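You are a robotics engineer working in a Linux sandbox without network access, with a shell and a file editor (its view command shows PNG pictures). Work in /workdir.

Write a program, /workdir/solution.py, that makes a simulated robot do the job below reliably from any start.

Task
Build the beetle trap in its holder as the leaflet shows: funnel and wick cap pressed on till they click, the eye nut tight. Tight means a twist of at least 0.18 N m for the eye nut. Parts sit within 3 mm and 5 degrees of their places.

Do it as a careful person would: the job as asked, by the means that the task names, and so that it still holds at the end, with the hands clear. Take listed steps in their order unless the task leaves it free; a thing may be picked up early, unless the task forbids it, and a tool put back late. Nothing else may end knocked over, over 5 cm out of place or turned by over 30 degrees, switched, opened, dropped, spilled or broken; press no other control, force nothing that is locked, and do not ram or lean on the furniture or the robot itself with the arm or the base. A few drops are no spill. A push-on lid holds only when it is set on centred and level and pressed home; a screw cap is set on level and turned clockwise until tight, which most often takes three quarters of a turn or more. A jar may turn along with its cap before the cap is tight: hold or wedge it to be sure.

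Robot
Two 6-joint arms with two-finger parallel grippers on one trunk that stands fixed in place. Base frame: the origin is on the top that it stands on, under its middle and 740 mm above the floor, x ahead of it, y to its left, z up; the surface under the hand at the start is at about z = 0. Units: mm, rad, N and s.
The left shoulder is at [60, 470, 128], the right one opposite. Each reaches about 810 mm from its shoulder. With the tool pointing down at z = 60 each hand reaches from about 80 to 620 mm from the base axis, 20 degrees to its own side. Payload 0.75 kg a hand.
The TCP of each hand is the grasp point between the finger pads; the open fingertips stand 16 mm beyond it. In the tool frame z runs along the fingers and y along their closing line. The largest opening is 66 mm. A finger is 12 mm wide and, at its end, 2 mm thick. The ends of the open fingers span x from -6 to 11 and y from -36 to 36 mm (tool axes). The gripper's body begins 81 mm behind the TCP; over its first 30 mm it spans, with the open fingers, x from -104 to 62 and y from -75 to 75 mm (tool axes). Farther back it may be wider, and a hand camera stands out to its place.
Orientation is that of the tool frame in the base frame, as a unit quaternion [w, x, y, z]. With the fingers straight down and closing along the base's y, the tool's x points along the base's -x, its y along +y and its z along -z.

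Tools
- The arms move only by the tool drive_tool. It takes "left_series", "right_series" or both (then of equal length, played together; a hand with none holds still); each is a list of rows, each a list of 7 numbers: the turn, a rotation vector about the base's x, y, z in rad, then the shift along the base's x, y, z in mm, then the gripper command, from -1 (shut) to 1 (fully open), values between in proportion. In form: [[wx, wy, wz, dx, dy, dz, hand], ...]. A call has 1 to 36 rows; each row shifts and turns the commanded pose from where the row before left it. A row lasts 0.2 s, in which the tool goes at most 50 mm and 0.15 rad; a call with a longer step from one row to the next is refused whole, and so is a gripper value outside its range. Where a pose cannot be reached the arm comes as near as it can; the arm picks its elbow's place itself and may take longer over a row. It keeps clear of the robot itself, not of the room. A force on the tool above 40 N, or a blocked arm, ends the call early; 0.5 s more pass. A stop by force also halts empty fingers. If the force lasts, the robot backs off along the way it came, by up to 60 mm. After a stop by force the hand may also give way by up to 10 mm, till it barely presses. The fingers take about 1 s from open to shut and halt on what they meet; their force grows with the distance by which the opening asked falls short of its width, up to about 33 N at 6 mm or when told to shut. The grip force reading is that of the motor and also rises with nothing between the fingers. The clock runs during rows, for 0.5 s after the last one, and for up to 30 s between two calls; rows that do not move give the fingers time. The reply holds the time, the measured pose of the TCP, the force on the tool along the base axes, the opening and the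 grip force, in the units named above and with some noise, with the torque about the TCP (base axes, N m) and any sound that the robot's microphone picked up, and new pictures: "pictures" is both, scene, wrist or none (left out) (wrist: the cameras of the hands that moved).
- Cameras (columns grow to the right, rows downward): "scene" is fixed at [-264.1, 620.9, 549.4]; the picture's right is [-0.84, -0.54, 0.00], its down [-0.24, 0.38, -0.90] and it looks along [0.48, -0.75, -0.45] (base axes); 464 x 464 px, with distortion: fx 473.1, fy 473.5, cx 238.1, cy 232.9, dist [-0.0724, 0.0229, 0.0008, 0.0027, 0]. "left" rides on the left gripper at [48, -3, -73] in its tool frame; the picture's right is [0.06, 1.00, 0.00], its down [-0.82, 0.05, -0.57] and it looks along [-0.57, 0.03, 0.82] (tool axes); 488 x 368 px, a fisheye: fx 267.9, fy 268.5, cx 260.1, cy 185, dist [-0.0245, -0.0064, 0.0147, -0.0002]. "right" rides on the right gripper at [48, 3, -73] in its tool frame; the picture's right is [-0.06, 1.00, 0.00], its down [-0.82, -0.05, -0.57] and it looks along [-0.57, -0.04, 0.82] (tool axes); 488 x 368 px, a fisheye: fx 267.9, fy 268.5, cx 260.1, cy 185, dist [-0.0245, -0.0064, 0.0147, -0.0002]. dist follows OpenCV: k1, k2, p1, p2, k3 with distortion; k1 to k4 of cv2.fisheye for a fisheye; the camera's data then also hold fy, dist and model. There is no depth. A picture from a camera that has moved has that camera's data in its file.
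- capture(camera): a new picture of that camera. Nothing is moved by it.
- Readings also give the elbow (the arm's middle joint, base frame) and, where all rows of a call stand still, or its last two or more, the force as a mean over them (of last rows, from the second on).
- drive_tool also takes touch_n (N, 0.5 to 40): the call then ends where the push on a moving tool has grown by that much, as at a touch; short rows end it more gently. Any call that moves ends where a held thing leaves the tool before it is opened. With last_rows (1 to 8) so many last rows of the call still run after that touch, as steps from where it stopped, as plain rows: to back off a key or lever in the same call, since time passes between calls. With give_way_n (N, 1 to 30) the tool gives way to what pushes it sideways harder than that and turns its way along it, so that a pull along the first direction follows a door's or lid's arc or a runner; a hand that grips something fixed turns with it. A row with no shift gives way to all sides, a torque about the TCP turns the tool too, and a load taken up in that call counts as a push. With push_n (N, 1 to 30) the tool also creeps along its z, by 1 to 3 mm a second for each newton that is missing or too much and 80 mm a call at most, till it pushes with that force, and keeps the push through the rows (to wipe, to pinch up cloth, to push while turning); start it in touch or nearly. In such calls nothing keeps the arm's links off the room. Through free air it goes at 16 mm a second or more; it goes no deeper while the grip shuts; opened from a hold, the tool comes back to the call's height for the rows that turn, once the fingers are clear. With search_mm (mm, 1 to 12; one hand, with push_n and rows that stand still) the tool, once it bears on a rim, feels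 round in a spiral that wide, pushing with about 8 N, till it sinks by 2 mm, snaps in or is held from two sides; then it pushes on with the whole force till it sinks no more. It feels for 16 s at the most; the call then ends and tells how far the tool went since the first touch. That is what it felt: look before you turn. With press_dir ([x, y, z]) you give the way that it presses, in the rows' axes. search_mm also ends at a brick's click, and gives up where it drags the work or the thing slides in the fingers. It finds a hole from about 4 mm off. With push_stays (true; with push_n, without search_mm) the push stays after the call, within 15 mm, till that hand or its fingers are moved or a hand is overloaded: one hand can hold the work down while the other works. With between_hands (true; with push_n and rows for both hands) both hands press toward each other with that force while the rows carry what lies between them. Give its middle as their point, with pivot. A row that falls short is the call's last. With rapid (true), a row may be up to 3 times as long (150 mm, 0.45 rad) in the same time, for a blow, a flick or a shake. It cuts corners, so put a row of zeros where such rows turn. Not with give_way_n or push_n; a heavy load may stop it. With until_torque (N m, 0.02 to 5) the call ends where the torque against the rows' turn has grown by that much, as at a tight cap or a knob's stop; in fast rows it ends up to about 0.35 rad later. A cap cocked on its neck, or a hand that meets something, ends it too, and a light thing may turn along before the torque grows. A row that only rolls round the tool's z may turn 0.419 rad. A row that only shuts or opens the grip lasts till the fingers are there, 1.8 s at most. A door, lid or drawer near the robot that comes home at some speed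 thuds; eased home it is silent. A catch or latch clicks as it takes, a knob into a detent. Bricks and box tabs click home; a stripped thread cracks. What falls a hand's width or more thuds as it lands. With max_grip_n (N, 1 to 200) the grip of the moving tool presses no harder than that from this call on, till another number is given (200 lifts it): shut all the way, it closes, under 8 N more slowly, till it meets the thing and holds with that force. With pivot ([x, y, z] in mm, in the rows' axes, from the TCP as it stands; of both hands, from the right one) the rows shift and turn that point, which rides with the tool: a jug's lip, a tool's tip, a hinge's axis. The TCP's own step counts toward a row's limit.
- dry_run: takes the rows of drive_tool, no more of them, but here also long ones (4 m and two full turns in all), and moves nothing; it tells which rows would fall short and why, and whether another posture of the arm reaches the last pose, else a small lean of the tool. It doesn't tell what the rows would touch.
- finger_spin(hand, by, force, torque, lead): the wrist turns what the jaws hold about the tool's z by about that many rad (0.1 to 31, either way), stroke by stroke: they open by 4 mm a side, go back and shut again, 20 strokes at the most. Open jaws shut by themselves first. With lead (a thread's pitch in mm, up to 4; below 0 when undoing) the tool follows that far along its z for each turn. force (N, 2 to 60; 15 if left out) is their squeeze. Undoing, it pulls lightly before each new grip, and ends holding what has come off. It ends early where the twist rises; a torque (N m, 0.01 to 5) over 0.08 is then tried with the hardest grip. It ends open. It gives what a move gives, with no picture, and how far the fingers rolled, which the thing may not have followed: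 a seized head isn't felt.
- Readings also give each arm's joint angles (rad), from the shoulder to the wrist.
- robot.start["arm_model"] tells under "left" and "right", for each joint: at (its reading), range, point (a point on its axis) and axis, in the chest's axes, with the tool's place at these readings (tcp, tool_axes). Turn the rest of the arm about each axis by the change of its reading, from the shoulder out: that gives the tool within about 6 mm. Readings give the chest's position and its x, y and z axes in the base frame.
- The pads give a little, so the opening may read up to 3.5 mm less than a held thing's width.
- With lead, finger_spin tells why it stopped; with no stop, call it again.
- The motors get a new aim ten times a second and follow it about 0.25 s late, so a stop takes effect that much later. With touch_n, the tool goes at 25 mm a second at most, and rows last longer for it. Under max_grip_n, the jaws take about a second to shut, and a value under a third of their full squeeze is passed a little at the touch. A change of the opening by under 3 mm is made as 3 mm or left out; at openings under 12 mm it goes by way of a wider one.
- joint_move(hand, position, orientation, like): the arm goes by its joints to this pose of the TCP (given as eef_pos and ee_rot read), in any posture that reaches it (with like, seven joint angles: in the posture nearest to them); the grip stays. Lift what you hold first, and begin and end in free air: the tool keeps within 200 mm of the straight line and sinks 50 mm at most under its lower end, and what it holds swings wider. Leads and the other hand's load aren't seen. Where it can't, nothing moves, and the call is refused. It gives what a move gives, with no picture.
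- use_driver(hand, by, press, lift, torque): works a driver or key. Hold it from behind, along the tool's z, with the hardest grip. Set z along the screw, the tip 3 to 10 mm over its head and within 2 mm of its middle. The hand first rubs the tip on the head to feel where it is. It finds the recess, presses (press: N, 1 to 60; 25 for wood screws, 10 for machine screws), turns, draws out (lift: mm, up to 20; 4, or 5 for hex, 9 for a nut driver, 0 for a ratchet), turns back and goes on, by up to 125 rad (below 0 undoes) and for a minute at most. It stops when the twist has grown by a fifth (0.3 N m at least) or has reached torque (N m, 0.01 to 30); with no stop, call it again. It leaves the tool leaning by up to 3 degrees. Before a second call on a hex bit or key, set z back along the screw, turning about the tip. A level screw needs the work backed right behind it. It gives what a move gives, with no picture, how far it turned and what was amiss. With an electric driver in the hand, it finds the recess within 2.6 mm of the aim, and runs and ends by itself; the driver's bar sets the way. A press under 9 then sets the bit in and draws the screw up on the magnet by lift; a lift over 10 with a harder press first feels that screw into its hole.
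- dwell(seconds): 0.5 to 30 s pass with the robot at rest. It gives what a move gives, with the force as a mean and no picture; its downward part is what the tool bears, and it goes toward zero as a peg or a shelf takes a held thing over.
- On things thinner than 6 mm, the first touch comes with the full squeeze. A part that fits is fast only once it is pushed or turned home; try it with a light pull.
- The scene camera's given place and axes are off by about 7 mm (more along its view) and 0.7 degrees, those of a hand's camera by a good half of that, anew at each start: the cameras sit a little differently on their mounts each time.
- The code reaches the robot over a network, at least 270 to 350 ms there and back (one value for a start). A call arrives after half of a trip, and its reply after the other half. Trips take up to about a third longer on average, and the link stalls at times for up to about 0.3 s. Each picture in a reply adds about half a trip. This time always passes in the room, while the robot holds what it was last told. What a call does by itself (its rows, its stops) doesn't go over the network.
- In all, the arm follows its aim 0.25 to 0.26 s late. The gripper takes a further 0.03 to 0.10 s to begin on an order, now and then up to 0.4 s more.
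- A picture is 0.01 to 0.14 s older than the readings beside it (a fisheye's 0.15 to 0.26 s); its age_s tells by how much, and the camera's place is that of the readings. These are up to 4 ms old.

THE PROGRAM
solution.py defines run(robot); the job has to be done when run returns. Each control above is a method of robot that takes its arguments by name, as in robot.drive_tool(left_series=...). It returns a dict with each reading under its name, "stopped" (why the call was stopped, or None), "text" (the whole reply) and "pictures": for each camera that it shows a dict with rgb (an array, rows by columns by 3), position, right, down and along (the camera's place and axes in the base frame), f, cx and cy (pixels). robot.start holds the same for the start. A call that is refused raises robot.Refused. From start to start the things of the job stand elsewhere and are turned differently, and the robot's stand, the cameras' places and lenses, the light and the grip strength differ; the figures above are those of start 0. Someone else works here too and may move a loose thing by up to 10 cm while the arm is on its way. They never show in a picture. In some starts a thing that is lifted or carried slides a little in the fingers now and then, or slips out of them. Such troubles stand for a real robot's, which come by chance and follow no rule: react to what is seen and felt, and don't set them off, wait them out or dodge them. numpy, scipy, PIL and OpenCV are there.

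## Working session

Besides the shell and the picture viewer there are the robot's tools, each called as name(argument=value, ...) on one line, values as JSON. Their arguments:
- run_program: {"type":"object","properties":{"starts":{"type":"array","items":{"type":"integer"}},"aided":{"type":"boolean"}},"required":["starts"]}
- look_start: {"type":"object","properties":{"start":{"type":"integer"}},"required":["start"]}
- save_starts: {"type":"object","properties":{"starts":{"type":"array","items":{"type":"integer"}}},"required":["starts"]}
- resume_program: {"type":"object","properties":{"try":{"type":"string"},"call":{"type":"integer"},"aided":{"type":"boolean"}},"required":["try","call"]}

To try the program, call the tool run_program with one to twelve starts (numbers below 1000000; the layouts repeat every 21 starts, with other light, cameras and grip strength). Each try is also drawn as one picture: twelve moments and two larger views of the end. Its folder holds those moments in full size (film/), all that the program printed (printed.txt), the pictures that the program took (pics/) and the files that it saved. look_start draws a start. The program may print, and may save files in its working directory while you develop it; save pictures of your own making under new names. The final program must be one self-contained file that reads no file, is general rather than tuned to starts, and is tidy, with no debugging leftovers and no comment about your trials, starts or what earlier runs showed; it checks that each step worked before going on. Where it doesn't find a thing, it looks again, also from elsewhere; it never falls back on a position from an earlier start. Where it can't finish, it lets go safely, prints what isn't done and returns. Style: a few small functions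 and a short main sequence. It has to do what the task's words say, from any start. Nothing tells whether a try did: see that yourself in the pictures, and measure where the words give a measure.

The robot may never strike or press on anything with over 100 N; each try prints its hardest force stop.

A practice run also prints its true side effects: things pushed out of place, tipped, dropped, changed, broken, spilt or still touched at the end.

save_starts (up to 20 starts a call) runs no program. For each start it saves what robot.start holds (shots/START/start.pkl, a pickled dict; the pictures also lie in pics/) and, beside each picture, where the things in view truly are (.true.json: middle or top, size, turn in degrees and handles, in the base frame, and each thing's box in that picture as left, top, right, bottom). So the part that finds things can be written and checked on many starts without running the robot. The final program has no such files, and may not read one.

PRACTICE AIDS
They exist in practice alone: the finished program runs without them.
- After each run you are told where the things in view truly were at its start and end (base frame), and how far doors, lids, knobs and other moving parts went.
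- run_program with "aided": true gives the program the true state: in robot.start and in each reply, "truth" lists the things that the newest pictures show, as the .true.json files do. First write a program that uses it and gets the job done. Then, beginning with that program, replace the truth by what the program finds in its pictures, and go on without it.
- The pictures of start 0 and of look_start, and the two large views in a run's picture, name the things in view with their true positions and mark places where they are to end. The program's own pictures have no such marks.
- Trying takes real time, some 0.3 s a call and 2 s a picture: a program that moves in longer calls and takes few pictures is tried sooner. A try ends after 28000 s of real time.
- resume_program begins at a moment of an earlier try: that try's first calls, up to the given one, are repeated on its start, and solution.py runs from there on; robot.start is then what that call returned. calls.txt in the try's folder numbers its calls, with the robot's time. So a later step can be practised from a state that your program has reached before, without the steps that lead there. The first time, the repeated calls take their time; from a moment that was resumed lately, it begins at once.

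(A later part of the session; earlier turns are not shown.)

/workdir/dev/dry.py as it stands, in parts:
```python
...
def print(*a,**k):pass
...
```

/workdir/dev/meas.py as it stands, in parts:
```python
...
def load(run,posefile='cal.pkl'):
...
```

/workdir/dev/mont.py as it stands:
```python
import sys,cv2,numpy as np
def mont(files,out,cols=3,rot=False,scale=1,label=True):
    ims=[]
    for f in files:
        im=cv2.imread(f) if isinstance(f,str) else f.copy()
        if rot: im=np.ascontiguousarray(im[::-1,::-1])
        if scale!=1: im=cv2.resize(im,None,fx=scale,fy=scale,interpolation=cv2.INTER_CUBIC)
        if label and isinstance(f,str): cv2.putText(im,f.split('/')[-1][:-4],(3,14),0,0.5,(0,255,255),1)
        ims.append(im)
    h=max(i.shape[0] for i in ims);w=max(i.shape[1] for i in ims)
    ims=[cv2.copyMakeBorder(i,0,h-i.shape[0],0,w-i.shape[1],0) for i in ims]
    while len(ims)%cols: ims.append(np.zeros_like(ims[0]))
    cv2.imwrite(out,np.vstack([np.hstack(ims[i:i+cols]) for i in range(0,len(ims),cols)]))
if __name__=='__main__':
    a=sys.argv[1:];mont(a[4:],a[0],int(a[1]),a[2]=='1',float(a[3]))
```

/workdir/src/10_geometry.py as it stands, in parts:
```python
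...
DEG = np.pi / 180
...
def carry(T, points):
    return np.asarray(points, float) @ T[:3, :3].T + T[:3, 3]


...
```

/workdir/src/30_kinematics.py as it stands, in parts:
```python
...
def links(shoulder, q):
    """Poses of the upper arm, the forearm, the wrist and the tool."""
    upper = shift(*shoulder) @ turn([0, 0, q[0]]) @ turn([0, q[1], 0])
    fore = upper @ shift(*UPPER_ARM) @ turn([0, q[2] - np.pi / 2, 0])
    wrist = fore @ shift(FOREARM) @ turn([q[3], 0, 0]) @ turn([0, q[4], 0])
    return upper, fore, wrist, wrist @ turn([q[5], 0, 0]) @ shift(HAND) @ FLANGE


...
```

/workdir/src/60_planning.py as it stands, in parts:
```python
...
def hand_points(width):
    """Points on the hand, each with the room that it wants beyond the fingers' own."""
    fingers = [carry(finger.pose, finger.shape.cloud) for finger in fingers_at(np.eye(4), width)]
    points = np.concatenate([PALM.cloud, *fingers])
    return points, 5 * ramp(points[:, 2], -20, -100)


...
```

```bash
cd /workdir && cat src/80_joining.py src/82_nut.py src/90_main.py dev/h.py dev/full.py
```

```text
# ---------------------------------------------------------------- joining parts

class Joint:
    """A part and its seats on the base. Offsets are poses of the part in its seat's axes.

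    entry: the height at which the two first meet; mouth: where that is on the base; clicks: it has a catch;
    firm: the base stays put if the part is rubbed over it.
    """
    MISSES = [(0, 0, 0), (0, 0, 0), (1, 1, 2), (-1, -1, -2), (1, -1, -3), (-1, 1, 3)]

    def __init__(self, part, base, seats, entry, mouth=None, clicks=False, firm=False):
        self.part, self.base, self.seats, self.entry, self.clicks, self.firm = part, base, seats, entry, clicks, firm
        self.arm, self.seat, self.mouth, self.done = None, seats[0], mouth or (0, 0, entry), False

    @property
    def way(self):
        return [shift(z=self.entry + 13), shift(z=self.entry / 2), shift()]

    @property
    def ways(self):
        return [[self.base.pose @ seat @ offset for offset in self.way] for seat in self.seats]

    @property
    def offset(self):
        return inv(self.base.pose @ self.seat) @ self.part.pose

    @property
    def trap(self):
        return [thing for thing in self.arm.things if thing.joined]

    def hunches(self, things):
        """Where a lost part is most likely to be, but for on the table."""
        last = self.part.last_pose
        if last is None:
            return []
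        seat = self.base.pose @ self.seat
        return [seat, last] if np.linalg.norm((last - seat)[:2, 3]) < 25 else [last]

    def built(self):
        return {thing: inv(self.base.pose) @ thing.pose for thing in self.trap if thing is not self.part}

    def rebuild(self, built):
        """Let all that is joined follow the base to its corrected pose."""
        for thing, pose in built.items():
            thing.pose = self.base.pose @ pose

    def tool_at(self, offset):
        return self.base.pose @ self.seat @ offset @ inv(self.arm.hold)

    def sits(self, within=2.5):
        lean = np.linalg.norm(gap(shift(), self.offset)[3:5 if self.part.round else 6]) / DEG
        return np.linalg.norm(carry(self.offset, self.part.shape.middle) - self.part.shape.middle) < within and lean < 4

    def base_slacks(self, *riders):
        """The fins hide the funnel's post, so they stand in for it."""
        fins = [thing for thing in self.trap if thing.shape is FIN and self.base.shape is FUNNEL]
        return [loose([self.base, *fins, *riders], 1.5, 1, .25 if self.base.shape is HOLDER else .6, 1),
                *[Slack([fin], fin.pose, (1, .3, .3), (.3, .5, .5)) for fin in fins]]

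    def swept(self):
        """The part and the arm that holds it, at the places that they are yet to pass."""
        tools = [self.tool_at(offset) for offset in self.way]
        tools += [tools[-1] @ shift(z=-back) for back in (30, 65)]
        return [*[Thing("part", self.part.shape, pose=tool @ self.arm.hold) for tool in tools[:-2]],
                *[link for tool in tools for link in self.arm.body(self.arm.joints_at(tool))]]

    def measure(self, slacks, own, count):
        """Fit part and base to the own hand's picture and to some from the other hand."""
        arm, others, built = self.arm, known(self.arm.things) + self.arm.body(), self.built()
        target, avoid = carry(self.base.pose @ self.seat, self.mouth), self.swept() if arm.load else ()
        result = fit(slacks, [own, *observe(arm.other, target, slacks, others, count, [own], avoid)], others, 10)
        if min(result.support[self.part], result.support[self.base]) < .25:
            return False
        adopt(result)
        self.rebuild(built)
        DBG("measured", self.part.name, gap(shift(), self.offset))
        return True

    def sight(self, count):
        """Measure how the held part lies to the base; tells if both were seen."""
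        arm, part, own = self.arm, self.part, self.arm.look()
        seen = self.measure([*in_hand(arm), *self.base_slacks(), Slack([part, own], arm.pose, 2, .5)], own, count)
        arm.carry(part, inv(arm.pose) @ part.pose)
        return seen

    def check(self):
        """Measure if the part that was let go sits as it should."""
        for count in (1, 3):
            slacks = [loose([self.part], 1.5, 1.5, 1, 1.5), spinning(self.part), *self.base_slacks(self.part)]
            if self.measure(slacks, self.arm.look(), count) and self.sits():
                return True
        return False

    def follow(self, offsets, stride=3.):
        """Go through these offsets, as long as nothing holds the part up."""
        for offset in offsets:
            self.arm.move(self.tool_at(offset), stride)
            DBG("follow", offset[:3, 3], gap(offset, self.offset))
            if offset[2, 3] < min(self.offset[2, 3] - 4.5, self.entry):
                self.arm.relax()
                return False
        return True

    def lower(self, x, y, yaw):
        miss = shift(x, y) @ about(Z_AXIS, yaw)
        heights = [self.entry + 9, self.entry + 6, self.entry + 3, max(self.entry - 7, 2)]
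        return (self.follow([shift(z=height) @ miss for height in heights])
                and self.follow([shift(z=height) for height in np.arange(self.entry - 17, 2, -10)]))

    def seek(self):
        """After a miss: feel round for the way in, if the base bears that, and look how far the part has got."""
        if self.firm and self.offset[2, 3] > self.entry - 4:
            self.arm.play([], rest=4, push_n=5, search_mm=5, press_dir=[0, 0, -1])
            DBG("sought", gap(shift(), self.offset))
        return self.sight(1) and self.sits(4)

    def press(self):
        """Press the part home, if need be till it clicks; tells if it got there."""
        arm, down = self.arm, -self.base.pose[:3, 2]
        for force in (10, 21, 28, 34) if self.clicks else (4,):
            free = arm.push(self.tool_at(shift()), force * down, self.part.pose[:3, 3])
            height = self.offset[2, 3]
            DBG("press", force, gap(shift(), self.offset), arm.reply[arm.side + "_wrist_force"])
            if arm.clicked or not free or height > 5:
                break
        arm.relax()
        DBG("relaxed", gap(shift(), self.offset), arm.reply[arm.side + "_wrist_force"])
        return arm.clicked if self.clicks else height < 2.5

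    def back_off(self):
        """Draw the part straight up from where it is, till it is clear of the base."""
        tool = self.arm.pose
        for height in np.arange(10, self.way[0][2, 3] - self.offset[2, 3] + 5, 10):
            self.arm.move(shift(z=height) @ tool, 4.)

    def bring(self, arms):
        move = fetch(arms, self.part, self.ways)
        self.arm, self.seat = move.arm, inv(self.base.pose) @ move.way[-1]
        travel(self.arm, self.arm.joints_at(self.tool_at(shift(z=10) @ self.way[0])))

    def insert(self):
        self.arm.clicked = False
        for miss in self.MISSES:
            self.arm.move(self.tool_at(self.way[0]), 6.)
            if not self.sight(2):
                raise Trouble(f"the {self.part.name} does not show as it should in the hand")
            if self.lower(*miss) and self.press() or self.seek() and self.press():
                return
            self.back_off()
        raise Trouble(f"the {self.part.name} does not go in")

    def place(self, arms):
        self.bring(arms)
        self.insert()
        let_go(self.arm)
        self.arm.move(self.arm.pose @ shift(z=-35))
        if not self.check():
            raise Trouble(f"the {self.part.name} does not sit as it should")
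        self.part.joined = True

    def finish(self, arms):
        """The seats are all alike, so the part counts as sitting in the first."""
        self.part.pose = self.base.pose @ self.seats[0]

    def make(self, arms):
        if self.part.pose is None:
            find_again(arms, self.part, self.hunches(arms[0].things))
        if not self.part.joined:
            self.place(arms)
        self.finish(arms)
        self.done = True


class FinJoint(Joint):
    """A fin goes into the post's groove with its lower corner first, and then down into the rim's fork."""

    @staticmethod
    def tipped(x, y, z):
        return shift(x - 33, y, z) @ about(Y_AXIS, 2.5) @ shift(33)

    @property
    def way(self):
        return [self.tipped(15, 0, 40), shift(1, 0, 25), shift()]

    def hunches(self, things):
        slots = [named(things, "rack").pose @ shift(0, y, 8) for y in SLOTS]
        fins = [thing for thing in known(things) if thing.shape is FIN]
        return super().hunches(things) + [slot for slot in slots if all(apart(slot, f.pose)[0] > 20 for f in fins)]

    def lower(self, x, y, yaw):
        self.follow([self.tipped(out, y, 38) for out in (11.5, 9.5, 7.5)])
        zigzag = [(5, 0, 37), (4, 1.2, 35), (3, -1.2, 33), (2, 1.8, 31), (1.5, -1.8, 29), (1.5, 0, 27)]
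        self.arm.play([self.arm.joints_at(self.tool_at(self.tipped(*step))) for step in np.repeat(zigzag, 2, 0)])
        swung = shift(-33) @ about(Z_AXIS, yaw) @ shift(33)
        return self.follow([shift(.5, 0, 18) @ swung, shift(z=13) @ swung, shift(z=9.5) @ swung, shift(z=1) @ swung])


class RoofJoint(Joint):
    """The roof's square hole takes the stud first; the stud then shows in it, and tells where the post is."""

    def find_stud(self):
        view, roof = self.arm.look(), self.part
        seen = refine([loose([roof], 1, 1, 1, 1)], [view], self.arm.body(), (4, 3, 2, 2), (.01, .01)).poses[roof]
        tip = carry(seen @ inv(roof.pose) @ self.base.pose, (0, 0, 198))
        away = unit((tip - view.pose[:3, 3]) * [1, 1, 0])
        rim = np.array([carry(about(Z_AXIS, angle), away) for angle in range(-105, 106, 15)])
        steps = np.mgrid[-4:4.1:.2, -4:4.1:.2, 0:1].reshape(3, -1).T
        inner, outer = (sample(view.likeness("red"), view.pixels(tip + steps[:, None] + rim * radius)).mean(1)
                        for radius in (2.5, 3.5))
        DBG("stud", steps[(outer - inner).argmax()], (outer - inner).max(), gap(shift(), self.offset))
        if (outer - inner).max() > .6:
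            for thing in self.trap:
                thing.pose = shift(*steps[(outer - inner).argmax()]) @ thing.pose

    def lower(self, x, y, yaw):
        if not self.follow([shift(x, y, height) for height in (40.5, 37.5, 34.5, 24.5)]):
            return False
        for twist in (0, 0, 2, -2, 4, -4):
            self.follow([shift(z=height) @ about(Z_AXIS, twist) for height in (20.5, 16.5)])
            self.find_stud()
            if self.follow([shift(z=height) @ about(Z_AXIS, twist) for height in (16, 5)]):
                return True
        return False


class NutJoint(Joint):
    """The nut is set on the stud from the side, and then turned from above, half a turn at a time."""
    THREAD, TORQUE, WIDE = 3.5, .36, 52.

    def sits(self, within=2.5):
        return np.linalg.norm(self.offset[:2, 3]) < within + 1 and self.offset[2, 3] < within

    def stand(self, height=0.):
        """A posture with a finger on either side of the eye, leaning no more than the reach demands."""
        point = carry(self.base.pose @ self.seat, (0, 0, 12 + height))
        out = unit((point - self.arm.shoulder) * [1, 1, 0])
        for lean in np.arange(0, .6, .01):
            tools = [frame(way * self.part.pose[:3, 0], lean * out - Z_AXIS, point) @ shift(z=-9) for way in (1, -1)]
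            q = min((self.arm.joints_at(tool) for tool in tools), key=lambda q: abs(q[5] + 1.3))
            if ease(self.arm, q) > 3:
                return q
        raise Trouble("the nut is out of reach from above")

    def find_eye(self):
        """Measure from the own hand how the nut is turned, and how far it has come down."""
        view, built = self.arm.look(), self.built()
        height = np.clip(self.offset[2, 3], -self.THREAD, 0)
        self.part.pose = self.base.pose @ self.seat @ frame(self.offset[:3, 0], Z_AXIS, (0, 0, height))
        slacks = [loose([self.part], .2, .7, .3, 18), loose([self.base, self.part], 1.5, 1, .5, 1)]
        result = fit(slacks, [view], known(self.arm.things), 8, .45)
        if min(result.support.values()) < .25:
            raise Trouble("the nut does not show on the stud")
        adopt(result)
        self.rebuild(built)
        DBG("eye", gap(shift(), self.offset))

    def twist(self, angle, stride):
        """Roll the hand clockwise; tells if the twist ended that."""
        arm, start = self.arm, self.arm.joints[5]
        rolls = np.arange(stride / 2, min(angle, HIGHEST[5] - .05 - start), stride)
        arm.play([arm.goal + np.eye(6)[5] * roll for roll in rolls], until_torque=self.TORQUE)
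        turned = arm.joints[5] - start
        DBG("twist", turned / DEG, gap(arm.tool_at(self.stand()), arm.pose)[:3], arm.reply[arm.side + "_torque"][2], arm.reply[arm.side + "_wrist_force"], arm.width)
        self.part.pose = self.part.pose @ turn([0, 0, -turned]) @ shift(z=-turned / 2 / np.pi)
        return "torque" in (arm.reply["stopped"] or "")

    def stroke(self):
        """Grip the nut and turn it; tells if it is tight, which takes two stops by the twist."""
        arm = self.arm
        self.find_eye()
        if apart(arm.pose, arm.tool_at(self.stand()))[0] > 3.5:
            arm.move(arm.tool_at(self.stand()))
        arm.play(swing(arm.goal, np.r_[arm.goal[:5], self.stand()[5]]))
        arm.set_fingers(0., max_grip_n=200)
        DBG("grip", arm.width, gap(arm.tool_at(self.stand()), arm.pose), arm.reply[arm.side + "_torque"][2], arm.reply[arm.side + "_wrist_force"])
        if not holds(arm, 20.):
            raise Trouble("the hand missed the nut")
        tight = self.twist(np.pi, .09) and self.twist(1.2, .03)
        arm.set_fingers(self.WIDE)
        arm.play(swing(arm.goal, np.r_[arm.goal[:5], self.stand()[5]]))
        return tight

    def finish(self, arms):
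        self.arm = arm = min(arms, key=lambda a: np.linalg.norm(a.shoulder - self.part.middle))
        park(arm.other)
        arm.set_fingers(self.WIDE)
        travel(arm, self.stand(60))
        for height in (45, 25, 10):
            arm.move(arm.tool_at(self.stand(height)))
        tight = any(self.stroke() for _ in range(16))
        self.find_eye()
        for height in (10, 30, 60):
            arm.move(arm.tool_at(self.stand(height)))
        if not (tight and self.check() and self.offset[2, 3] < -1.5):
            raise Trouble("the nut is not tight")


# ---------------------------------------------------------------- the job

def set_up(robot):
    things = [*fixtures(), *make_parts(), Thing("holder", HOLDER, "brown"), Thing("rack", RACK, "brown"),
              Thing("leaflet", LEAFLET, "pale")]
    arms = left, right = Arm(robot, "left", things), Arm(robot, "right", things)
    left.other, right.other = right, left
    return arms, things


def leaflet_steps(things):
    holder, jar, strainer, funnel, roof, nut, vial, cap = (
        named(things, name) for name in "holder jar strainer funnel roof nut vial cap".split())
    spins = [about(Z_AXIS, angle) for angle in range(0, 360, 30)]
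    return [Joint(jar, holder, [shift(z=8) @ Q for Q in QUARTERS], 28, firm=True),
            Joint(strainer, jar, [shift(z=3) @ Q for Q in QUARTERS], 72),
            Joint(funnel, jar, [shift(z=66.5) @ Q for Q in QUARTERS], 8.5, clicks=True, firm=True),
            *[FinJoint(named(things, f"fin {k}"), funnel, [Q @ shift(39, 0, 42.5)], 0, (-10, 0, 60))
              for k, Q in enumerate(QUARTERS, 1)],
            RoofJoint(roof, funnel, [shift(z=160.5) @ about(Z_AXIS, -90)], 31.5),
            NutJoint(nut, roof, [shift(z=27.5) @ spin for spin in spins], 10),
            Joint(vial, roof, [shift(30, -30, -28.5) @ spin for spin in spins], 41),
            Joint(cap, vial, [shift(z=50.5) @ spin for spin in spins], 10, clicks=True)]


@contextlib.contextmanager
def imagined(steps):
    """The parts as they will be after these steps."""
    poses = {step.part: step.part.pose for step in steps}
    for step in steps:
        step.part.pose = step.base.pose @ step.seats[0]
    yield
    for part, pose in poses.items():
        part.pose = pose


def make_room(arms, steps):
    """Move parts aside that lie where the trap is to stand, or that it would keep the hands from."""
    site = steps[0].base.pose[:2, 3]
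    for k, step in enumerate(steps):
        part = step.part
        if k and part.stands and part.pose is not None and np.linalg.norm(part.middle[:2] - site) < 260:
            with imagined(steps[:k]):
                later, ways = Planner(arms, part), step.ways
            on_site = np.linalg.norm(part.middle[:2] - site) < 70
            if on_site or not (later.best(part.pose, ways) or later.over_table(ways)):
                shift_over_table(part, Planner(arms, part).over_table(ways, later))


def persist(arms, action, tries=7):
    """Carry out the action; after a trouble get clear, look for what is lost, and try again."""
    for attempt in range(1, tries + 1):
        try:
            for arm in arms if attempt > 1 else ():
                withdraw(arm)
            if attempt in (4, 6):
                put_down(arms)
            return action()
        except Trouble as trouble:
            DBG("TROUBLE", trouble)
            print(f"{trouble}{'; trying again' * (attempt < tries)}")
    raise Trouble("giving up")


def build(arms, things, steps):
    views = first_survey(arms)
    calibrate(arms, views)
    find_all(views, things)
    KEEP(views, arms)
    persist(arms, lambda: find_site(arms, things))
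    CHECKPOINT(arms, "found")
    with contextlib.suppress(Trouble):
        persist(arms, lambda: make_room(arms, steps), 3)
    for step in steps:
        persist(arms, functools.partial(step.make, arms))
        CHECKPOINT(arms, step.part.name.replace(" ", ""))


def run(robot):
    arms, things = set_up(robot)
    steps = leaflet_steps(things)
    try:
        build(arms, things, steps)
    except Exception as error:
        DBG(traceback.format_exc())
        print(f"Stopped: {error}")
    with contextlib.suppress(Trouble):
        put_down(arms)
    for arm in arms:
        with contextlib.suppress(Trouble):
            withdraw(arm)
            park(arm)
    missing = [step.part.name for step in steps if not step.done]
    print("Not fitted: " + ", ".join(missing) if missing else "The trap is built.")


import pickle,os,time,re,traceback
np.set_printoptions(precision=1,suppress=True,linewidth=200)
_T0=time.time();_N=[0,0];_log=open('dbg.txt','a')
def _f(a):
    if isinstance(a,np.ndarray) and a.shape==(6,):return '['+' '.join('%.1f'%x for x in a*[1,1,1,57.3,57.3,57.3])+']'
    if isinstance(a,(np.ndarray,list,tuple)) and np.ndim(a)==1 and not any(isinstance(x,str) for x in a):return '['+' '.join('%.1f'%x for x in a)+']'
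    if isinstance(a,(float,np.floating)):return '%.2f'%a
    return str(a)
def DBG(*a):print('c%d'%_N[0],*map(_f,a),file=_log,flush=True)
import inspect
_TRUTH={};_EST={};_THINGS=[]
_NAMES={'jar':'catch jar','strainer':'drain strainer','fin':'trap fin','roof':'trap roof','vial':'lure vial','funnel':'trap funnel','nut':'eye nut','cap':'wick cap','rack':'fin rack','leaflet':'trap leaflet'}
_SHAPES={v:k for k,v in list(globals().items()) if isinstance(v,Shape)}|{FINGERS[0]:'FINGERS[0]',FINGERS[1]:'FINGERS[1]'}
def truth_of(name,mid,age=8):
    c=_TRUTH.get(_NAMES.get(name.split()[0]),(0,[]))
    return min(c[1],key=lambda t:np.linalg.norm(t['centre']-mid),default=None) if c[0]>=_N[0]-age else None
def terr(t,pose):
    mid=carry(pose,t.shape.middle);tr=truth_of(t.name,mid)
    if not tr:return ''
    yaw=(np.arctan2(pose[1,0],pose[0,0])/DEG-tr['yaw']+45)%90-45 if tr['tilt']<12 and t.shape not in(VIAL,CAP) else 0
    return 'E<%.0f %.0f %.0f t%.0f y%.0f>'%(*(mid-tr['centre']),tilt_of(pose)-tr['tilt'],yaw)
def draw_fit(views,things,others,poses,label,size=480):
    homes={m:m.pose for m in poses};ims=[]
    for m in poses:m.pose=poses[m]
    for v in views:
        uv=[seen_edges(v,t,[*things,*others,*v.hands])[1] for t in things]
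        al=uv[0] if len(uv[0]) else v.pixels(things[0].middle)[None]
        c=(al.max(0)+al.min(0))/2;h=np.clip((al.max(0)-al.min(0)).max()*.6+25,70,190)
        s=size/(2*h)*(-1 if v.pose[2,1]>0 else 1);M=np.array([[s,0,size/2-s*c[0]],[0,s,size/2-s*c[1]]])
        im=cv2.warpAffine(np.ascontiguousarray(v.rgb[...,::-1]),M,(size,size),flags=cv2.INTER_CUBIC);im=(255*(im/255.)**.75).astype(np.uint8)
        for u,col in zip(uv,itertools.cycle([(255,255,0),(0,255,0),(0,255,255)])):
            for p in (u@M[:,:2].T+M[:,2]):cv2.circle(im,tuple(int(x*8) for x in p),5,col,-1,cv2.LINE_AA,3)
        cv2.putText(im,'%s %s'%(label,v.arm.side),(3,14),0,.5,(0,255,255),1);ims.append(im)
    for m in poses:m.pose=homes[m]
    return ims
def pack(views,things):
    T=lambda t:(t.name,_SHAPES.get(t.shape),t.colour,t.pose)
    return dict(things=[T(t) for t in things],views=[dict(side=v.arm.side,rgb=v.rgb,pose=v.pose,joints=v.joints,masked=v.masked,hands=[T(t) for t in v.hands]) for v in views],
      arms={v.arm.side:(v.arm.errors,v.arm.wood) for v in views},truth=_TRUTH,call=_N[0])
_fit=fit
def fit(slacks,views,others,*a,**k):
    c0=time.process_time();r=_fit(slacks,views,others,*a,**k);c0=time.process_time()-c0;_N[1]+=1
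    st=inspect.stack(0);tag=st[2 if st[1].function=='measure' else 1].function;things=things_in(slacks);al=list(dict.fromkeys([*things,*others]));mem=[*al,*views]
    pickle.dump(pack(views,al)|dict(tag=tag,args=(a,k),others=[al.index(t) for t in others],slacks=[([mem.index(m) for m in s.members],s.axes,s.sizes) for s in slacks],result={mem.index(m):p for m,p in r.poses.items()}),open('show_%03d.pkl'%_N[1],'wb'))
    ims=draw_fit(views,things,others,r.poses,'%d c%d %s'%(_N[1],_N[0],tag))
    if ims:cv2.imwrite('show_%03d_%s.jpg'%(_N[1],tag),np.hstack(ims),[cv2.IMWRITE_JPEG_QUALITY,90])
    M=lambda t,p:p@shift(*t.shape.middle)
    DBG('#%d'%_N[1],tag,things[0].name,*['%d'%(100*s) for s in r.support.values()],gap(M(things[0],things[0].pose),M(things[0],r.poses[things[0]])),*[terr(t,r.poses[t]) for t in things[:2]],'%ds'%c0)
    return r
class Counted:
    def __init__(s,robot):s.r=robot;s.start=robot.start;s.Refused=robot.Refused
    def __getattr__(s,name):
        def call(**k):
            r=getattr(s.r,name)(**k);_N[0]+=1
            if r.get('truth') and name=='capture':
                new={}
                for t in r['truth']:new.setdefault(t['name'],[]).append(t)
                _TRUTH.update({k:(_N[0],v) for k,v in new.items()})
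                pickle.dump((_N[0],r['truth'],{t.name:t.pose for t in _THINGS}),open('truth.pkl','ab'))
                for t in known(_THINGS):
                    tr=t.name in _NAMES and truth_of(t.name,t.middle,0)
                    if tr:
                        d=tr['centre']-t.middle
                        if np.linalg.norm(d-_EST.get(t.name,0))>12 and np.linalg.norm(d)>12:DBG('EVENT',t.name,'truly off by',d,'tilt',tr['tilt'])
                        _EST[t.name]=d
            if r.get('stopped'):DBG('STOPPED',r['stopped'])
            m=re.search(r'(?im)^.*(sound|heard|click|thud).*$',r.get('text') or '')
            if m:DBG('SOUND',m.group(0)[:200])
            return r
        return call
_KEEP=('held_width','errors','heading','wood','fingers','hold','goal','aim','mount','lens','read','width')
def CHECKPOINT(arms,tag):
    st=dict(n=_N[0],arms=[{k:(getattr(a,k) if k!='lens' else a.lens.__dict__) for k in _KEEP}|{'load':a.load and a.load.name} for a in arms],things={t.name:t.pose for t in arms[0].things},joined=[t.name for t in arms[0].things if t.joined],slots={t.name:t.slot for t in arms[0].things})
    pickle.dump(st,open('ck_%s.pkl'%tag,'wb'));DBG('CHECKPOINT',tag,'t=%d real=%d cpu=%d'%(arms[1].reply['t'],time.time()-_T0,time.process_time()))
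def KEEP(views,arms):
    _N[1]+=1;DBG('KEEP',_N[1]);pickle.dump(pack(views,known(arms[0].things)),open('show_%03d.pkl'%_N[1],'wb'))
_set_up=set_up
def set_up(robot):
    arms,things=_set_up(robot);_THINGS[:]=things;return arms,things
def START():return int(re.search(r'start(\d+)',os.getcwd()).group(1))
def begin(robot,ck=None):
    robot=Counted(robot);s=START()
    if ck:
        live=robot.start;robot.start=pickle.load(open('/workdir/data/s0/start.pkl','rb'))
    arms,things=set_up(robot)
    if ck:
        st=pickle.load(open('/workdir/runs/'+ck,'rb'));_N[0]=st['n']
        for t in things:t.pose=st['things'].get(t.name);t.joined=t.name in st.get('joined',());t.slot=st['slots'][t.name] if 'slots' in st else None if t.joined else t.slot
        for a,d in zip(arms,st['arms']):
            for k in _KEEP:
                if k!='lens' and k in d:setattr(a,k,d[k])
            if 'aim' not in d:
                a.aim=q=a.goal+a.lead(a.goal);T=links(a.shoulder,q)[3]
                a.note(robot.joint_move(hand=a.side,position=T[:3,3].tolist(),orientation=np.roll(Rotation.from_matrix(T[:3,:3]).as_quat(),1).tolist(),like=[q[0],q[1],0,q[2],q[3],q[4],q[5]]))
            a.load=d['load'] and named(things,d['load'])
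    else:
        st=pickle.load(open(f'/workdir/data/world{s}.pkl','rb'))
        for t in things:t.pose=st['things'].get(t.name)
        for a,e,w in zip(arms,st['errors'],st['wood']):a.errors,a.wood=e,w
        for a in arms:a.move(shift(z=max(0.,290-a.pose[2,3]))@a.pose)
    return arms,things
_play=Arm.play;_J=open('joints.txt','a')
def _logged(s,path,*a,**k):
    g0,h0,q0=s.goal,s.heading,s.joints;ok=_play(s,path,*a,**k)
    if len(path):print(_N[0],int(s.side=='right'),int(ok),len(path),int(s.load is not None),*np.round(np.r_[q0,g0,h0,s.goal,s.heading,s.joints],5),file=_J,flush=True)
    return ok
Arm.play=_logged
_run=run
def run(robot):
    try:_run(Counted(robot))
    except Exception:DBG(traceback.format_exc())
```

```bash
cd /workdir && cat dev/g4.py; echo ------; cat dev/lib.py; echo ------; cat dev/dry.py; echo -----; cat dev/lg.sh dev/build.sh dev/sh.py; ls runs | tail -30; df -h . | tail -1
```

```text
exec(open('/workdir/dev/lib.py').read())
S=pickle.load(open('data/selfhit.pkl','rb'));tree=cKDTree(ARM_FOOT.cloud-[0,0,128]);H=hand_points(66)[0];R=[]
for side,q,w in S:
    T=links(np.zeros(3),q)[3];d,k=tree.query(carry(T,H),distance_upper_bound=70);i=d.argmin()
    if 3<d[i]<70:R.append((bool(w),d[i],H[i],tree.data[k[i]]+[0,0,128],q,side,T))
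for w,d,h,f,q,side,T in sorted([r for r in R if r[0] and r[1]>12],key=lambda r:-r[1]):print(side[0],round(d),h.round(),f.round(),(q/DEG).round(),'shoulder in tool',inv(T)[:3,3].round())
pickle.dump(R,open('/tmp/R.pkl','wb'))
------
"""offline loading of the sources and of recorded runs"""
import pickle,sys,time,glob,os
sys.path.insert(0,'/workdir/dev')
from mont import mont
for f in sorted(glob.glob('/workdir/src/*.py')):exec(compile(open(f).read(),f,'exec'))
np.set_printoptions(precision=2,suppress=True,linewidth=170)
import traceback
DBG=SHOW=CHECKPOINT=KEEP=lambda *a:None
class FakeRobot:
    def __init__(s,start):s.start=start
def load_survey(s,fresh=False):
    L=pickle.load(open(f'/workdir/data/s{s}/log.pkl','rb'));r=FakeRobot(pickle.load(open(f'/workdir/data/s{s}/start.pkl','rb')))
    things=[];arms=[Arm(r,'left',things),Arm(r,'right',things)];arms[0].other,arms[1].other=arms[::-1];views=[View(arms[l['side']=='right'],l['reply']['pictures'][l['side']]) for l in L]
    f=f'/workdir/data/calib{s}.pkl'
    if fresh or not os.path.exists(f):
        calibrate(arms,views);pickle.dump(([a.errors for a in arms],[v.pose for v in views]),open(f,'wb'))
    else:
        E,P=pickle.load(open(f,'rb'))
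        for a,e in zip(arms,E):a.errors=e;learn_looks(a,[v for v in views if v.arm is a])
        for v,p in zip(views,P):v.pose=p
    truth={}
    for l in L:
        for t in l['reply'].get('truth',[]):truth[(t['name'],tuple(t['centre']) if t['name']=='trap fin' else 0)]=t
    return arms,views,list(truth.values())
SHAPES={'catch jar':JAR,'drain strainer':STRAINER,'trap fin':FIN,'trap roof':ROOF,'lure vial':VIAL,'trap funnel':FUNNEL,'eye nut':NUT,'wick cap':CAP}
def overlay(v,things,size=400,half=None,others=(),label='',draw=True):
    uv=[seen_edges(v,t,[*things,*others,*v.hands])[1] for t in things];al=np.vstack(uv)
    if not len(al):al=v.pixels(things[0].middle)[None]
    if half==0:al=uv[0] if len(uv[0]) else al
    c=(al.max(0)+al.min(0))/2;h=half or (al.max(0)-al.min(0)).max()*.55+6
    s=size/(2*h)*(-1 if v.pose[2,1]>0 else 1);M=np.array([[s,0,size/2-s*c[0]],[0,s,size/2-s*c[1]]])
    im=cv2.warpAffine(np.ascontiguousarray(v.rgb[...,::-1]),M,(size,size),flags=cv2.INTER_CUBIC);im=(255*(im/255.)**.75).astype(np.uint8)
    for u,col in zip(uv,itertools.cycle([(255,255,0),(0,255,0),(0,255,255),(255,128,128)])):
        for p in (u@M[:,:2].T+M[:,2])[:9999*draw]:cv2.circle(im,tuple(int(x*8) for x in p),6,col,-1,cv2.LINE_AA,3)
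    cv2.putText(im,str(label),(3,14),0,.45,(0,255,255),1);return im
def true_pose(t):
    n=t['name'];c=t['centre'];T=shift(*c)@about(Z_AXIS,t['yaw'])
    if n=='eye nut':return T@about(X_AXIS,t['tilt'])@shift(0,0,-25.5)
    if t['tilt']>2:return None
    return T@shift(0,0,-t['size'][2]/2)
def load_world(s):
    r=FakeRobot(pickle.load(open(f'/workdir/data/s{s}/start.pkl','rb')));arms,things=set_up(r);st=pickle.load(open(f'/workdir/data/world{s}.pkl','rb'))
    for t in things:t.pose=st['things'].get(t.name)
    for a,e,w in zip(arms,st['errors'],st['wood']):a.errors,a.wood=e,w
    return arms,things
def load_show(run,n):
    """things (all, with poses), arms and views of a recorded SHOW"""
    d=pickle.load(open(f'/workdir/runs/{run}/show_{n:03d}.pkl','rb'))
    r=FakeRobot(pickle.load(open('/workdir/data/s0/start.pkl','rb')));arms,things=set_up(r)
    body={'upper arm':UPPER_LINK,'forearm':FORE_LINK,'palm':PALM}
    def hands(l):
        out=[];k=0
        for name,pose in l:
            if name=='finger':out.append(Thing(name,FINGERS[k%2],pose=pose));k+=1
            elif name in body:out.append(Thing(name,body[name],pose=pose))
        return out
    for name,pose in d['others']+d['things']:
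        for t in things:
            if t.name==name:t.pose=pose
    for a in arms:
        if a.side in d['arms']:a.errors,a.wood=d['arms'][a.side]
    views=[];own=hands(d['others'])
    for v in d['views']:
        a=arms[v['side']=='right'];a.width=v.get('width',66 if views or not own else np.linalg.norm(own[-1].pose[:3,3]-own[-2].pose[:3,3]))
        pic=dict(r.start['pictures'][a.side],rgb=v['rgb']);V=View(a,pic,hands(v['hands']));V.pose=v['pose'];V.joints=v['joints'];views.append(V)
    return arms,things,views,own
def build_to(things,last):
    """nominal poses of the trap up to and including the named part"""
    N=lambda k:named(things,k);H=N('holder').pose;H=min((H@Q for Q in QUARTERS),key=lambda T:-T[0,0]);F=H@shift(z=74.5);R=F@about(Z_AXIS,-90)@shift(z=160.5)
    for n,p in [('jar',H@shift(z=8)),('strainer',H@shift(z=11)),('funnel',F),*[(f'fin {k+1}',F@QUARTERS[k]@shift(39,0,42.5)) for k in range(4)],('roof',R),('nut',R@shift(z=24)),('vial',R@shift(30,-30,-29)),('cap',R@shift(30,-30,21))]:
        N(n).pose=p;N(n).joined=True
        if n==last:break
    return N
------
"""kinematic rehearsal of the whole plan, without pictures"""
exec(open('/workdir/dev/lib.py').read())
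calls=[0];msg=[]
def play(s,path,rest=1,moving=True,afresh=False,**o):
    calls[0]+=1
    for q in path:
        if ease(s,q)<-8 and not any('LIMIT' in m for m in msg[-1:]):msg.append('LIMIT(%s %d)'%(s.side,ease(s,q)))
    if len(path):s.goal=s.aim=path[-1];s.read=links(s.shoulder,path[-1])[3]
    s.width=(s.fingers+1)*33 if s.fingers>-1 else s.held_width-1
    s.reply=dict(s.reply,stopped='torque' if 'until_torque' in o and RANDOM.uniform()<.6 else None);s.clicked=True
    if s.load:s.load.pose=s.pose@s.hold
    return True
Arm.play=play
Arm.push=lambda s,pose,*a:s.play([s.joints_at(pose)])
def look(s):calls[0]+=1;return Viewpoint(s,s.joints,s.width,s.other.body())
Arm.look=look
fit=refine=lambda slacks,*a,**k:Fit(1,{t:.7 for t in things_in(slacks)},{t:t.pose for t in things_in(slacks)})
_grasp=grasp
def grasp(arm,part,grip):arm.held_width=grip.width;_grasp(arm,part,grip)
_observe=observe
def observe(arm,target,slacks,others,count,*a,**k):
    v=_observe(arm,target,slacks,others,count,*a,**k)
    if len(v)<count:msg.append('views%d/%d'%(len(v),count))
    return v
RoofJoint.find_stud=lambda s:None
_fe=NutJoint.find_eye
def fe(s):s.arm.held_width=20;s.part.pose=s.part.pose@shift(z=-3);_fe(s)
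NutJoint.find_eye=fe
def DBG(*a):
    if a[0]=='moves':msg.append(a[1][:3]+a[1][4:5]*(a[1][:3]=='fin')+':'+'>'.join(x[0][0].upper()+str(x[1]) for x in a[2:]))
    if a[0]=='over table':msg.append('table(%s %s)'%(a[1][:3],a[2][0].upper()))
    if a[0]=='TROUBLE':msg.append('!!'+str(a[1]))
import builtins
def print(*a,**k):pass
def rehearse(s,prepare=None):
    global find_again
    arms,things=load_world(s);steps=leaflet_steps(things);msg.clear();calls[0]=0;t=time.time()
    truth=load_survey(s)[2] if any(x.pose is None for x in things) else None
    def find_again(arms,part,h):msg.append('survey(%d)'%len(survey(arms)));part.pose=true_pose([x for x in truth if x['name']=='wick cap'][0])
    for a in arms:a.play([np.array(SURVEY[a.side][-1])*DEG])
    try:
        if prepare:steps=prepare(arms,things,steps)
        else:persist(arms,lambda:make_room(arms,steps),3)
        for step in steps:persist(arms,functools.partial(step.make,arms),3)
        for a in arms:withdraw(a);park(a)
    except Trouble:msg.append('FAILED')
    builtins.print(s,*msg,'calls',calls[0],'cpu %d'%(time.time()-t),flush=True)
if __name__=='__main__' and sys.argv[0].endswith('dry.py'):
    for s in eval(sys.argv[1]):rehearse(s)
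-----
#!/bin/bash
# lg.sh RUN from to [extra exclude regexp]
awk -v a=$2 -v b=$3 '{n=substr($1,2)+0} /^c[0-9]/&&n>=a&&n<=b' /workdir/runs/$1/dbg.txt | grep -vE "^c[0-9]+ (take|relaxed|KEEP|${4:-zzz})" | sed -E 's/False \[0.0 0.0 0.0 0.0 0.0 0.0\]//; s/-0\.0/0/g; s/0\.0 /0 /g; s/; the commanded.*//; s/\(the readings.*//' | cut -c1-175
#!/bin/bash
cd /workdir; cat src/*.py dev/h.py "$1" > solution.py; python -m py_compile solution.py
import sys,glob,cv2,numpy as np
# sh.py RUN n1 n2 ... [cN columns] [sN tile size] : stack show pictures
run=sys.argv[1];ims=[];cols=4;size=400
for a in sys.argv[2:]:
    if a.startswith('c'):cols=int(a[1:]);continue
    if a.startswith('s'):size=int(a[1:]);continue
    if '_' in a:run=a;continue
    f=glob.glob(f'/workdir/runs/{run}/show_{int(a):03d}_*.jpg')
    if not f:print('no',a);continue
    im=cv2.imread(f[0]);ims+=[im[:,k:k+480] for k in range(0,im.shape[1],480)]
while len(ims)%cols:ims.append(0*ims[0])
ims=[cv2.resize(i,(size,size),interpolation=cv2.INTER_AREA) for i in ims]
cv2.imwrite('/workdir/m.png',np.vstack([np.hstack(ims[i:i+cols]) for i in range(0,len(ims),cols)]))
023_start2
024_start2
025_start2
026_start2
027_start2
028_start2
029_start2
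030_start2
031_start21
031_start23
031_start26
031_start28
031_start31
031_start33
032_start21
033_start21
033_start22
033_start23
033_start24
033_start25
033_start26
033_start27
033_start28
033_start29
033_start30
033_start31
033_start33
034_start29
035_start27
035_start29
/dev/vda        252G  2.9G   79G   4% /
```

```bash
cd /workdir && export OMP_NUM_THREADS=1 OPENBLAS_NUM_THREADS=1 && cat > dev/g5.py <<'E'
exec(open('/workdir/dev/lib.py').read())
S=pickle.load(open('data/selfhit.pkl','rb'))
print(len(S),collections.Counter(str(w)[:90] for _,_,w in S))
H=hand_points(66)[0]
rows=[]
for side,q,w in S:
    T=links(np.zeros(3),q)[3];P=carry(T,H)
    # distance of hand points from the vertical axis segment of the foot
    def seg(P,z0,z1):
        return np.linalg.norm(P-np.c_[0*P[:,:2],np.clip(P[:,2],z0,z1)],axis=1).min()
    rows.append((bool(w),seg(P,-128,0),seg(P,-128,40),np.linalg.norm(T[:3,3]),q[2]/DEG,q[4]/DEG,seg(T[None,:3,3],-128,0)))
R=np.array(rows)
near=R[:,3]<330
for k,name in ((1,'seg0'),(2,'seg40'),(3,'tcp'),(6,'tcpseg')):
    f=R[near&(R[:,0]>0),k];g=R[near&(R[:,0]==0),k]
    print(name,'failed',np.percentile(f,[50,90,97,100]),'ok',np.percentile(g,[0,3,10,50]))
E
python dev/g5.py; python dev/g4.py | head -30
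```

```text
5792 Counter({'0': 5595, "the arm would meet the robot's body": 197})
seg0 failed [ 66.58 104.72 116.28 301.94] ok [ 17.79  56.69  78.36 177.43]
seg40 failed [ 60.5  104.08 116.28 301.94] ok [ 10.45  41.48  67.05 160.74]
tcp failed [131.42 206.11 267.43 329.01] ok [ 62.79  95.34 129.2  240.43]
tcpseg failed [126.65 196.38 260.89 329.  ] ok [ 62.79  95.28 128.01 238.11]
r 49 [ -0. -34.  16.] [ 94. -58.  20.] [-44.  -0. 134.  14.  97. -38.] shoulder in tool [118.  17.  64.]
l 47 [ 8. 33. 16.] [55. 41. 75.] [ 55.   2. 134. -16.  89. -30.] shoulder in tool [ 83. 130.  45.]
l 47 [ 8. 33. 16.] [43. 53. 92.] [ 28.  -5. 136.   7.  92. -22.] shoulder in tool [119.  16.  55.]
r 47 [11. 37.  8.] [55. 41. 75.] [ 48.  -4. 136.  -6.  81. -72.] shoulder in tool [ 25. 160.  26.]
l 42 [  8. -34.  16.] [ 66. -17.  78.] [-30.   9. 133.  17. 104. -51.] shoulder in tool [105.  11.  76.]
l 38 [ 8. 33. 16.] [-26. 108.  20.] [ 114.    4.  134.   -1.   84. -122.] shoulder in tool [-89. 132.  42.]
l 36 [11. 37.  8.] [-32.  60.  98.] [101. -13. 139.  10.  83. -88.] shoulder in tool [ 47. 139.  23.]
r 36 [11. 37.  8.] [-15.  67.  95.] [ 92.  -8. 137.  -0.  86. -48.] shoulder in tool [ 92. 106.  39.]
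r 35 [11. 37.  8.] [ 64. -21.  85.] [-34. -10. 139.   6.  83. -74.] shoulder in tool [ 65. 131.  25.]
l 33 [ 29.  55. -47.] [-32.  60. 162.] [104. -19. 140.   3.  82. -52.] shoulder in tool [ 95. 103.  20.]
l 33 [ 28. -64. -81.] [-39. -57. 146.] [-97.  -3. 149. -39.  79. 101.] shoulder in tool [ 107. -124.  -57.]
r 32 [-0. 33. 16.] [ -9. 109.  20.] [110.  12. 131.  -1.  91. 151.] shoulder in tool [-120.  -75.   67.]
r 31 [ 11.  75. -81.] [ 41.  54. 170.] [ 59. -20. 143.  -6.  73. -76.] shoulder in tool [ 16. 158. -10.]
l 31 [-22. -75. -81.] [58. 94. 20.] [ 34.  -1. 156.  62.  60.  13.] shoulder in tool [  47. -169. -154.]
l 31 [11. 37.  8.] [ 63. -24. 138.] [-59.   2. 136.  17. 102. -72.] shoulder in tool [94. 46. 61.]
r 31 [11. 37.  8.] [-32.  60.  98.] [123. -20. 141. -13.  86. -15.] shoulder in tool [102.  80.  23.]
l 30 [-116.  -23.  -96.] [109. -17.  20.] [ -3.   1. 149.  47.  76.  49.] shoulder in tool [ -43. -177.  -83.]
r 30 [ 30.  56. -52.] [-13. -68. 125.] [-92. -22. 147. -24.  76.  -5.] shoulder in tool [117.  97. -31.]
l 29 [-116.  -23.  -96.] [-30. -61.  97.] [-121.   20.  142.   47.   90.  102.] shoulder in tool [-188.  -65.  -41.]
r 29 [ 8. 33. 16.] [101.  42.  20.] [ -17.   -8.  146.   26.   75. -129.] shoulder in tool [-10. 164. -34.]
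l 28 [ 11. -37.   8.] [ 60. -31.  53.] [-25.  -7. 143.   3.  74.  61.] shoulder in tool [  66. -142.   -9.]
l 27 [-0. 33. 16.] [ -17. -109.   20.] [-114.   -7.  141.    2.   75.  -46.] shoulder in tool [118. 113.  -1.]
r 26 [ 59.  -3. -74.] [ 66.  18. 170.] [ 15. -26. 144.   4.  87. -12.] shoulder in tool [106.   6.  17.]
l 23 [ 8. 33. 16.] [61. 30. 90.] [  2. -17. 142.   4.  89. -28.] shoulder in tool [103.  34.  29.]
r 23 [ -0. -34.  16.] [ 94. -58.  20.] [-13.   4. 138. -13.  90. -94.] shoulder in tool [-63. 114.  39.]
r 23 [ 13. -40.   0.] [ 28.  62. 104.] [ 64. -16. 142.   7.  83.  49.] shoulder in tool [  64. -117.   17.]
r 23 [ 66.  12. -84.] [ 18.  66. 170.] [ 96. -24. 149. -14.  71.  -9.] shoulder in tool [127.  70. -36.]
l 22 [  42.   42. -158.] [  4.  68. 145.] [100.  -8. 161. -69.  84.  30.] shoulder in tool [ 108.  105. -148.]
r 22 [ 12. -34.   5.] [ 27.  62. 132.] [108. -23. 142. -12.  94.  40.] shoulder in tool [ 95. -15.  32.]
r 21 [-116.   23.  -96.] [66. 17. 87.] [ 19.   2. 147. -48.  78. -91.] shoulder in tool [-158.  107.  -76.]
```

```bash
cd /workdir && head -5 runs/033_start29/calls.txt | cut -c1-250; grep -l "out of reach" runs/*/calls.txt runs/*/*.txt 2>/dev/null | sort -u | head; grep -h "out of reach" runs/034_start29/*.txt | head -3 | cut -c1-400; dev/lg.sh 033_start29 140 215; dev/lg.sh 033_start29 489 540
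```

```text
1 2.3 s drive_tool
2 3.9 s drive_tool
3 6.7 s drive_tool
4 10.5 s drive_tool
5 10.8 s capture
runs/034_start29/dbg.txt
right hand out of reach, approached as far as the arm can: row 8 (row 8: the arm would meet the robot's body; short by 15.0 mm and 0.052 rad)
c143 #9 check strainer 45 88 [-1.3 -1.6 -0.4 0.1 0 -0.4] E<-2 -4 -1 t1 y0> E<-2 -5 -2 t0 y-1> 1s
c143 measured strainer [0.8 0.1 0.7 -0.5 -0.2 -0.3]
c143 CHECKPOINT strainer t=409 real=923 cpu=113
c143 moves funnel ('right', 15)
c148 #10 recheck funnel 75 [0.4 -0.4 0.3 0.3 -0.2 -0.2] E<-4 -3 -0 t-0 y0> 0s
c153 grip funnel 20.50 20.60 32.80
c155 STOPPED stopped in row 5 (right hand): the held thing left the tool
c155 TROUBLE the funnel slipped out of the hand
c208 #12 shows_at funnel 15 [-0.8 0.7 -0.4 0 -0.8 0.5] E<-11 -32 80 t-11 y0> 1s
c208 find funnel 0.30 [186.3 -295.3 18.7] 53.76
c208 find funnel 0.31 [186.4 -295.9 18.9] 53.87
c208 TROUBLE the funnel is not to be seen
c489 #34 check roof 81 57 34 71 58 0 [0.8 -0.6 0.2 0.4 0.1 -0.5] E<-2 -5 -1 t0 y-1> E<-2 -5 -1 t0 y-1> 0s
c489 measured roof [-0.1 0.4 -0.2 -0.1 0.1 -0.3]
c489 CHECKPOINT roof t=1567 real=1949 cpu=209
c489 moves nut ('right', 50)
c494 #35 recheck nut 76 [-3.1 -0.2 -0.6 -0.1 0.1 0.3] E<-8 -1 -0 t-0 y0> 0s
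c499 grip nut 0.00 20.00 25.30
c501 TROUBLE the hand missed the nut
c503 SOUND heard: pop
c504 SOUND heard: thud
c504 moves nut ('right', 65)
c504 TROUBLE the right arm finds no free way
c507 moves nut ('right', 65)
c509 STOPPED stopped in row 25 (right hand): the force on the tool passed its limit at 48 N 
c509 TROUBLE the right arm was stopped on its way
c511 moves nut ('right', 65)
c514 EVENT roof truly off by [245.5 38.7 -194.1] tilt 138
c514 EVENT funnel truly off by [151.4 13.8 -95.5] tilt 60
c514 #36 recheck nut 62 [2.9 1.0 -1.2 -19.1 4.4 6.6] E<-5 -0 -1 t1 y0> 0s
c519 grip nut 0.00 20.00 25.40
c521 TROUBLE the hand missed the nut
c521 TROUBLE no hand can bring the nut to its place
c521 TROUBLE no hand can bring the nut to its place
c521 TROUBLE no hand can bring the nut to its place
c521 Traceback (most recent call last):
```

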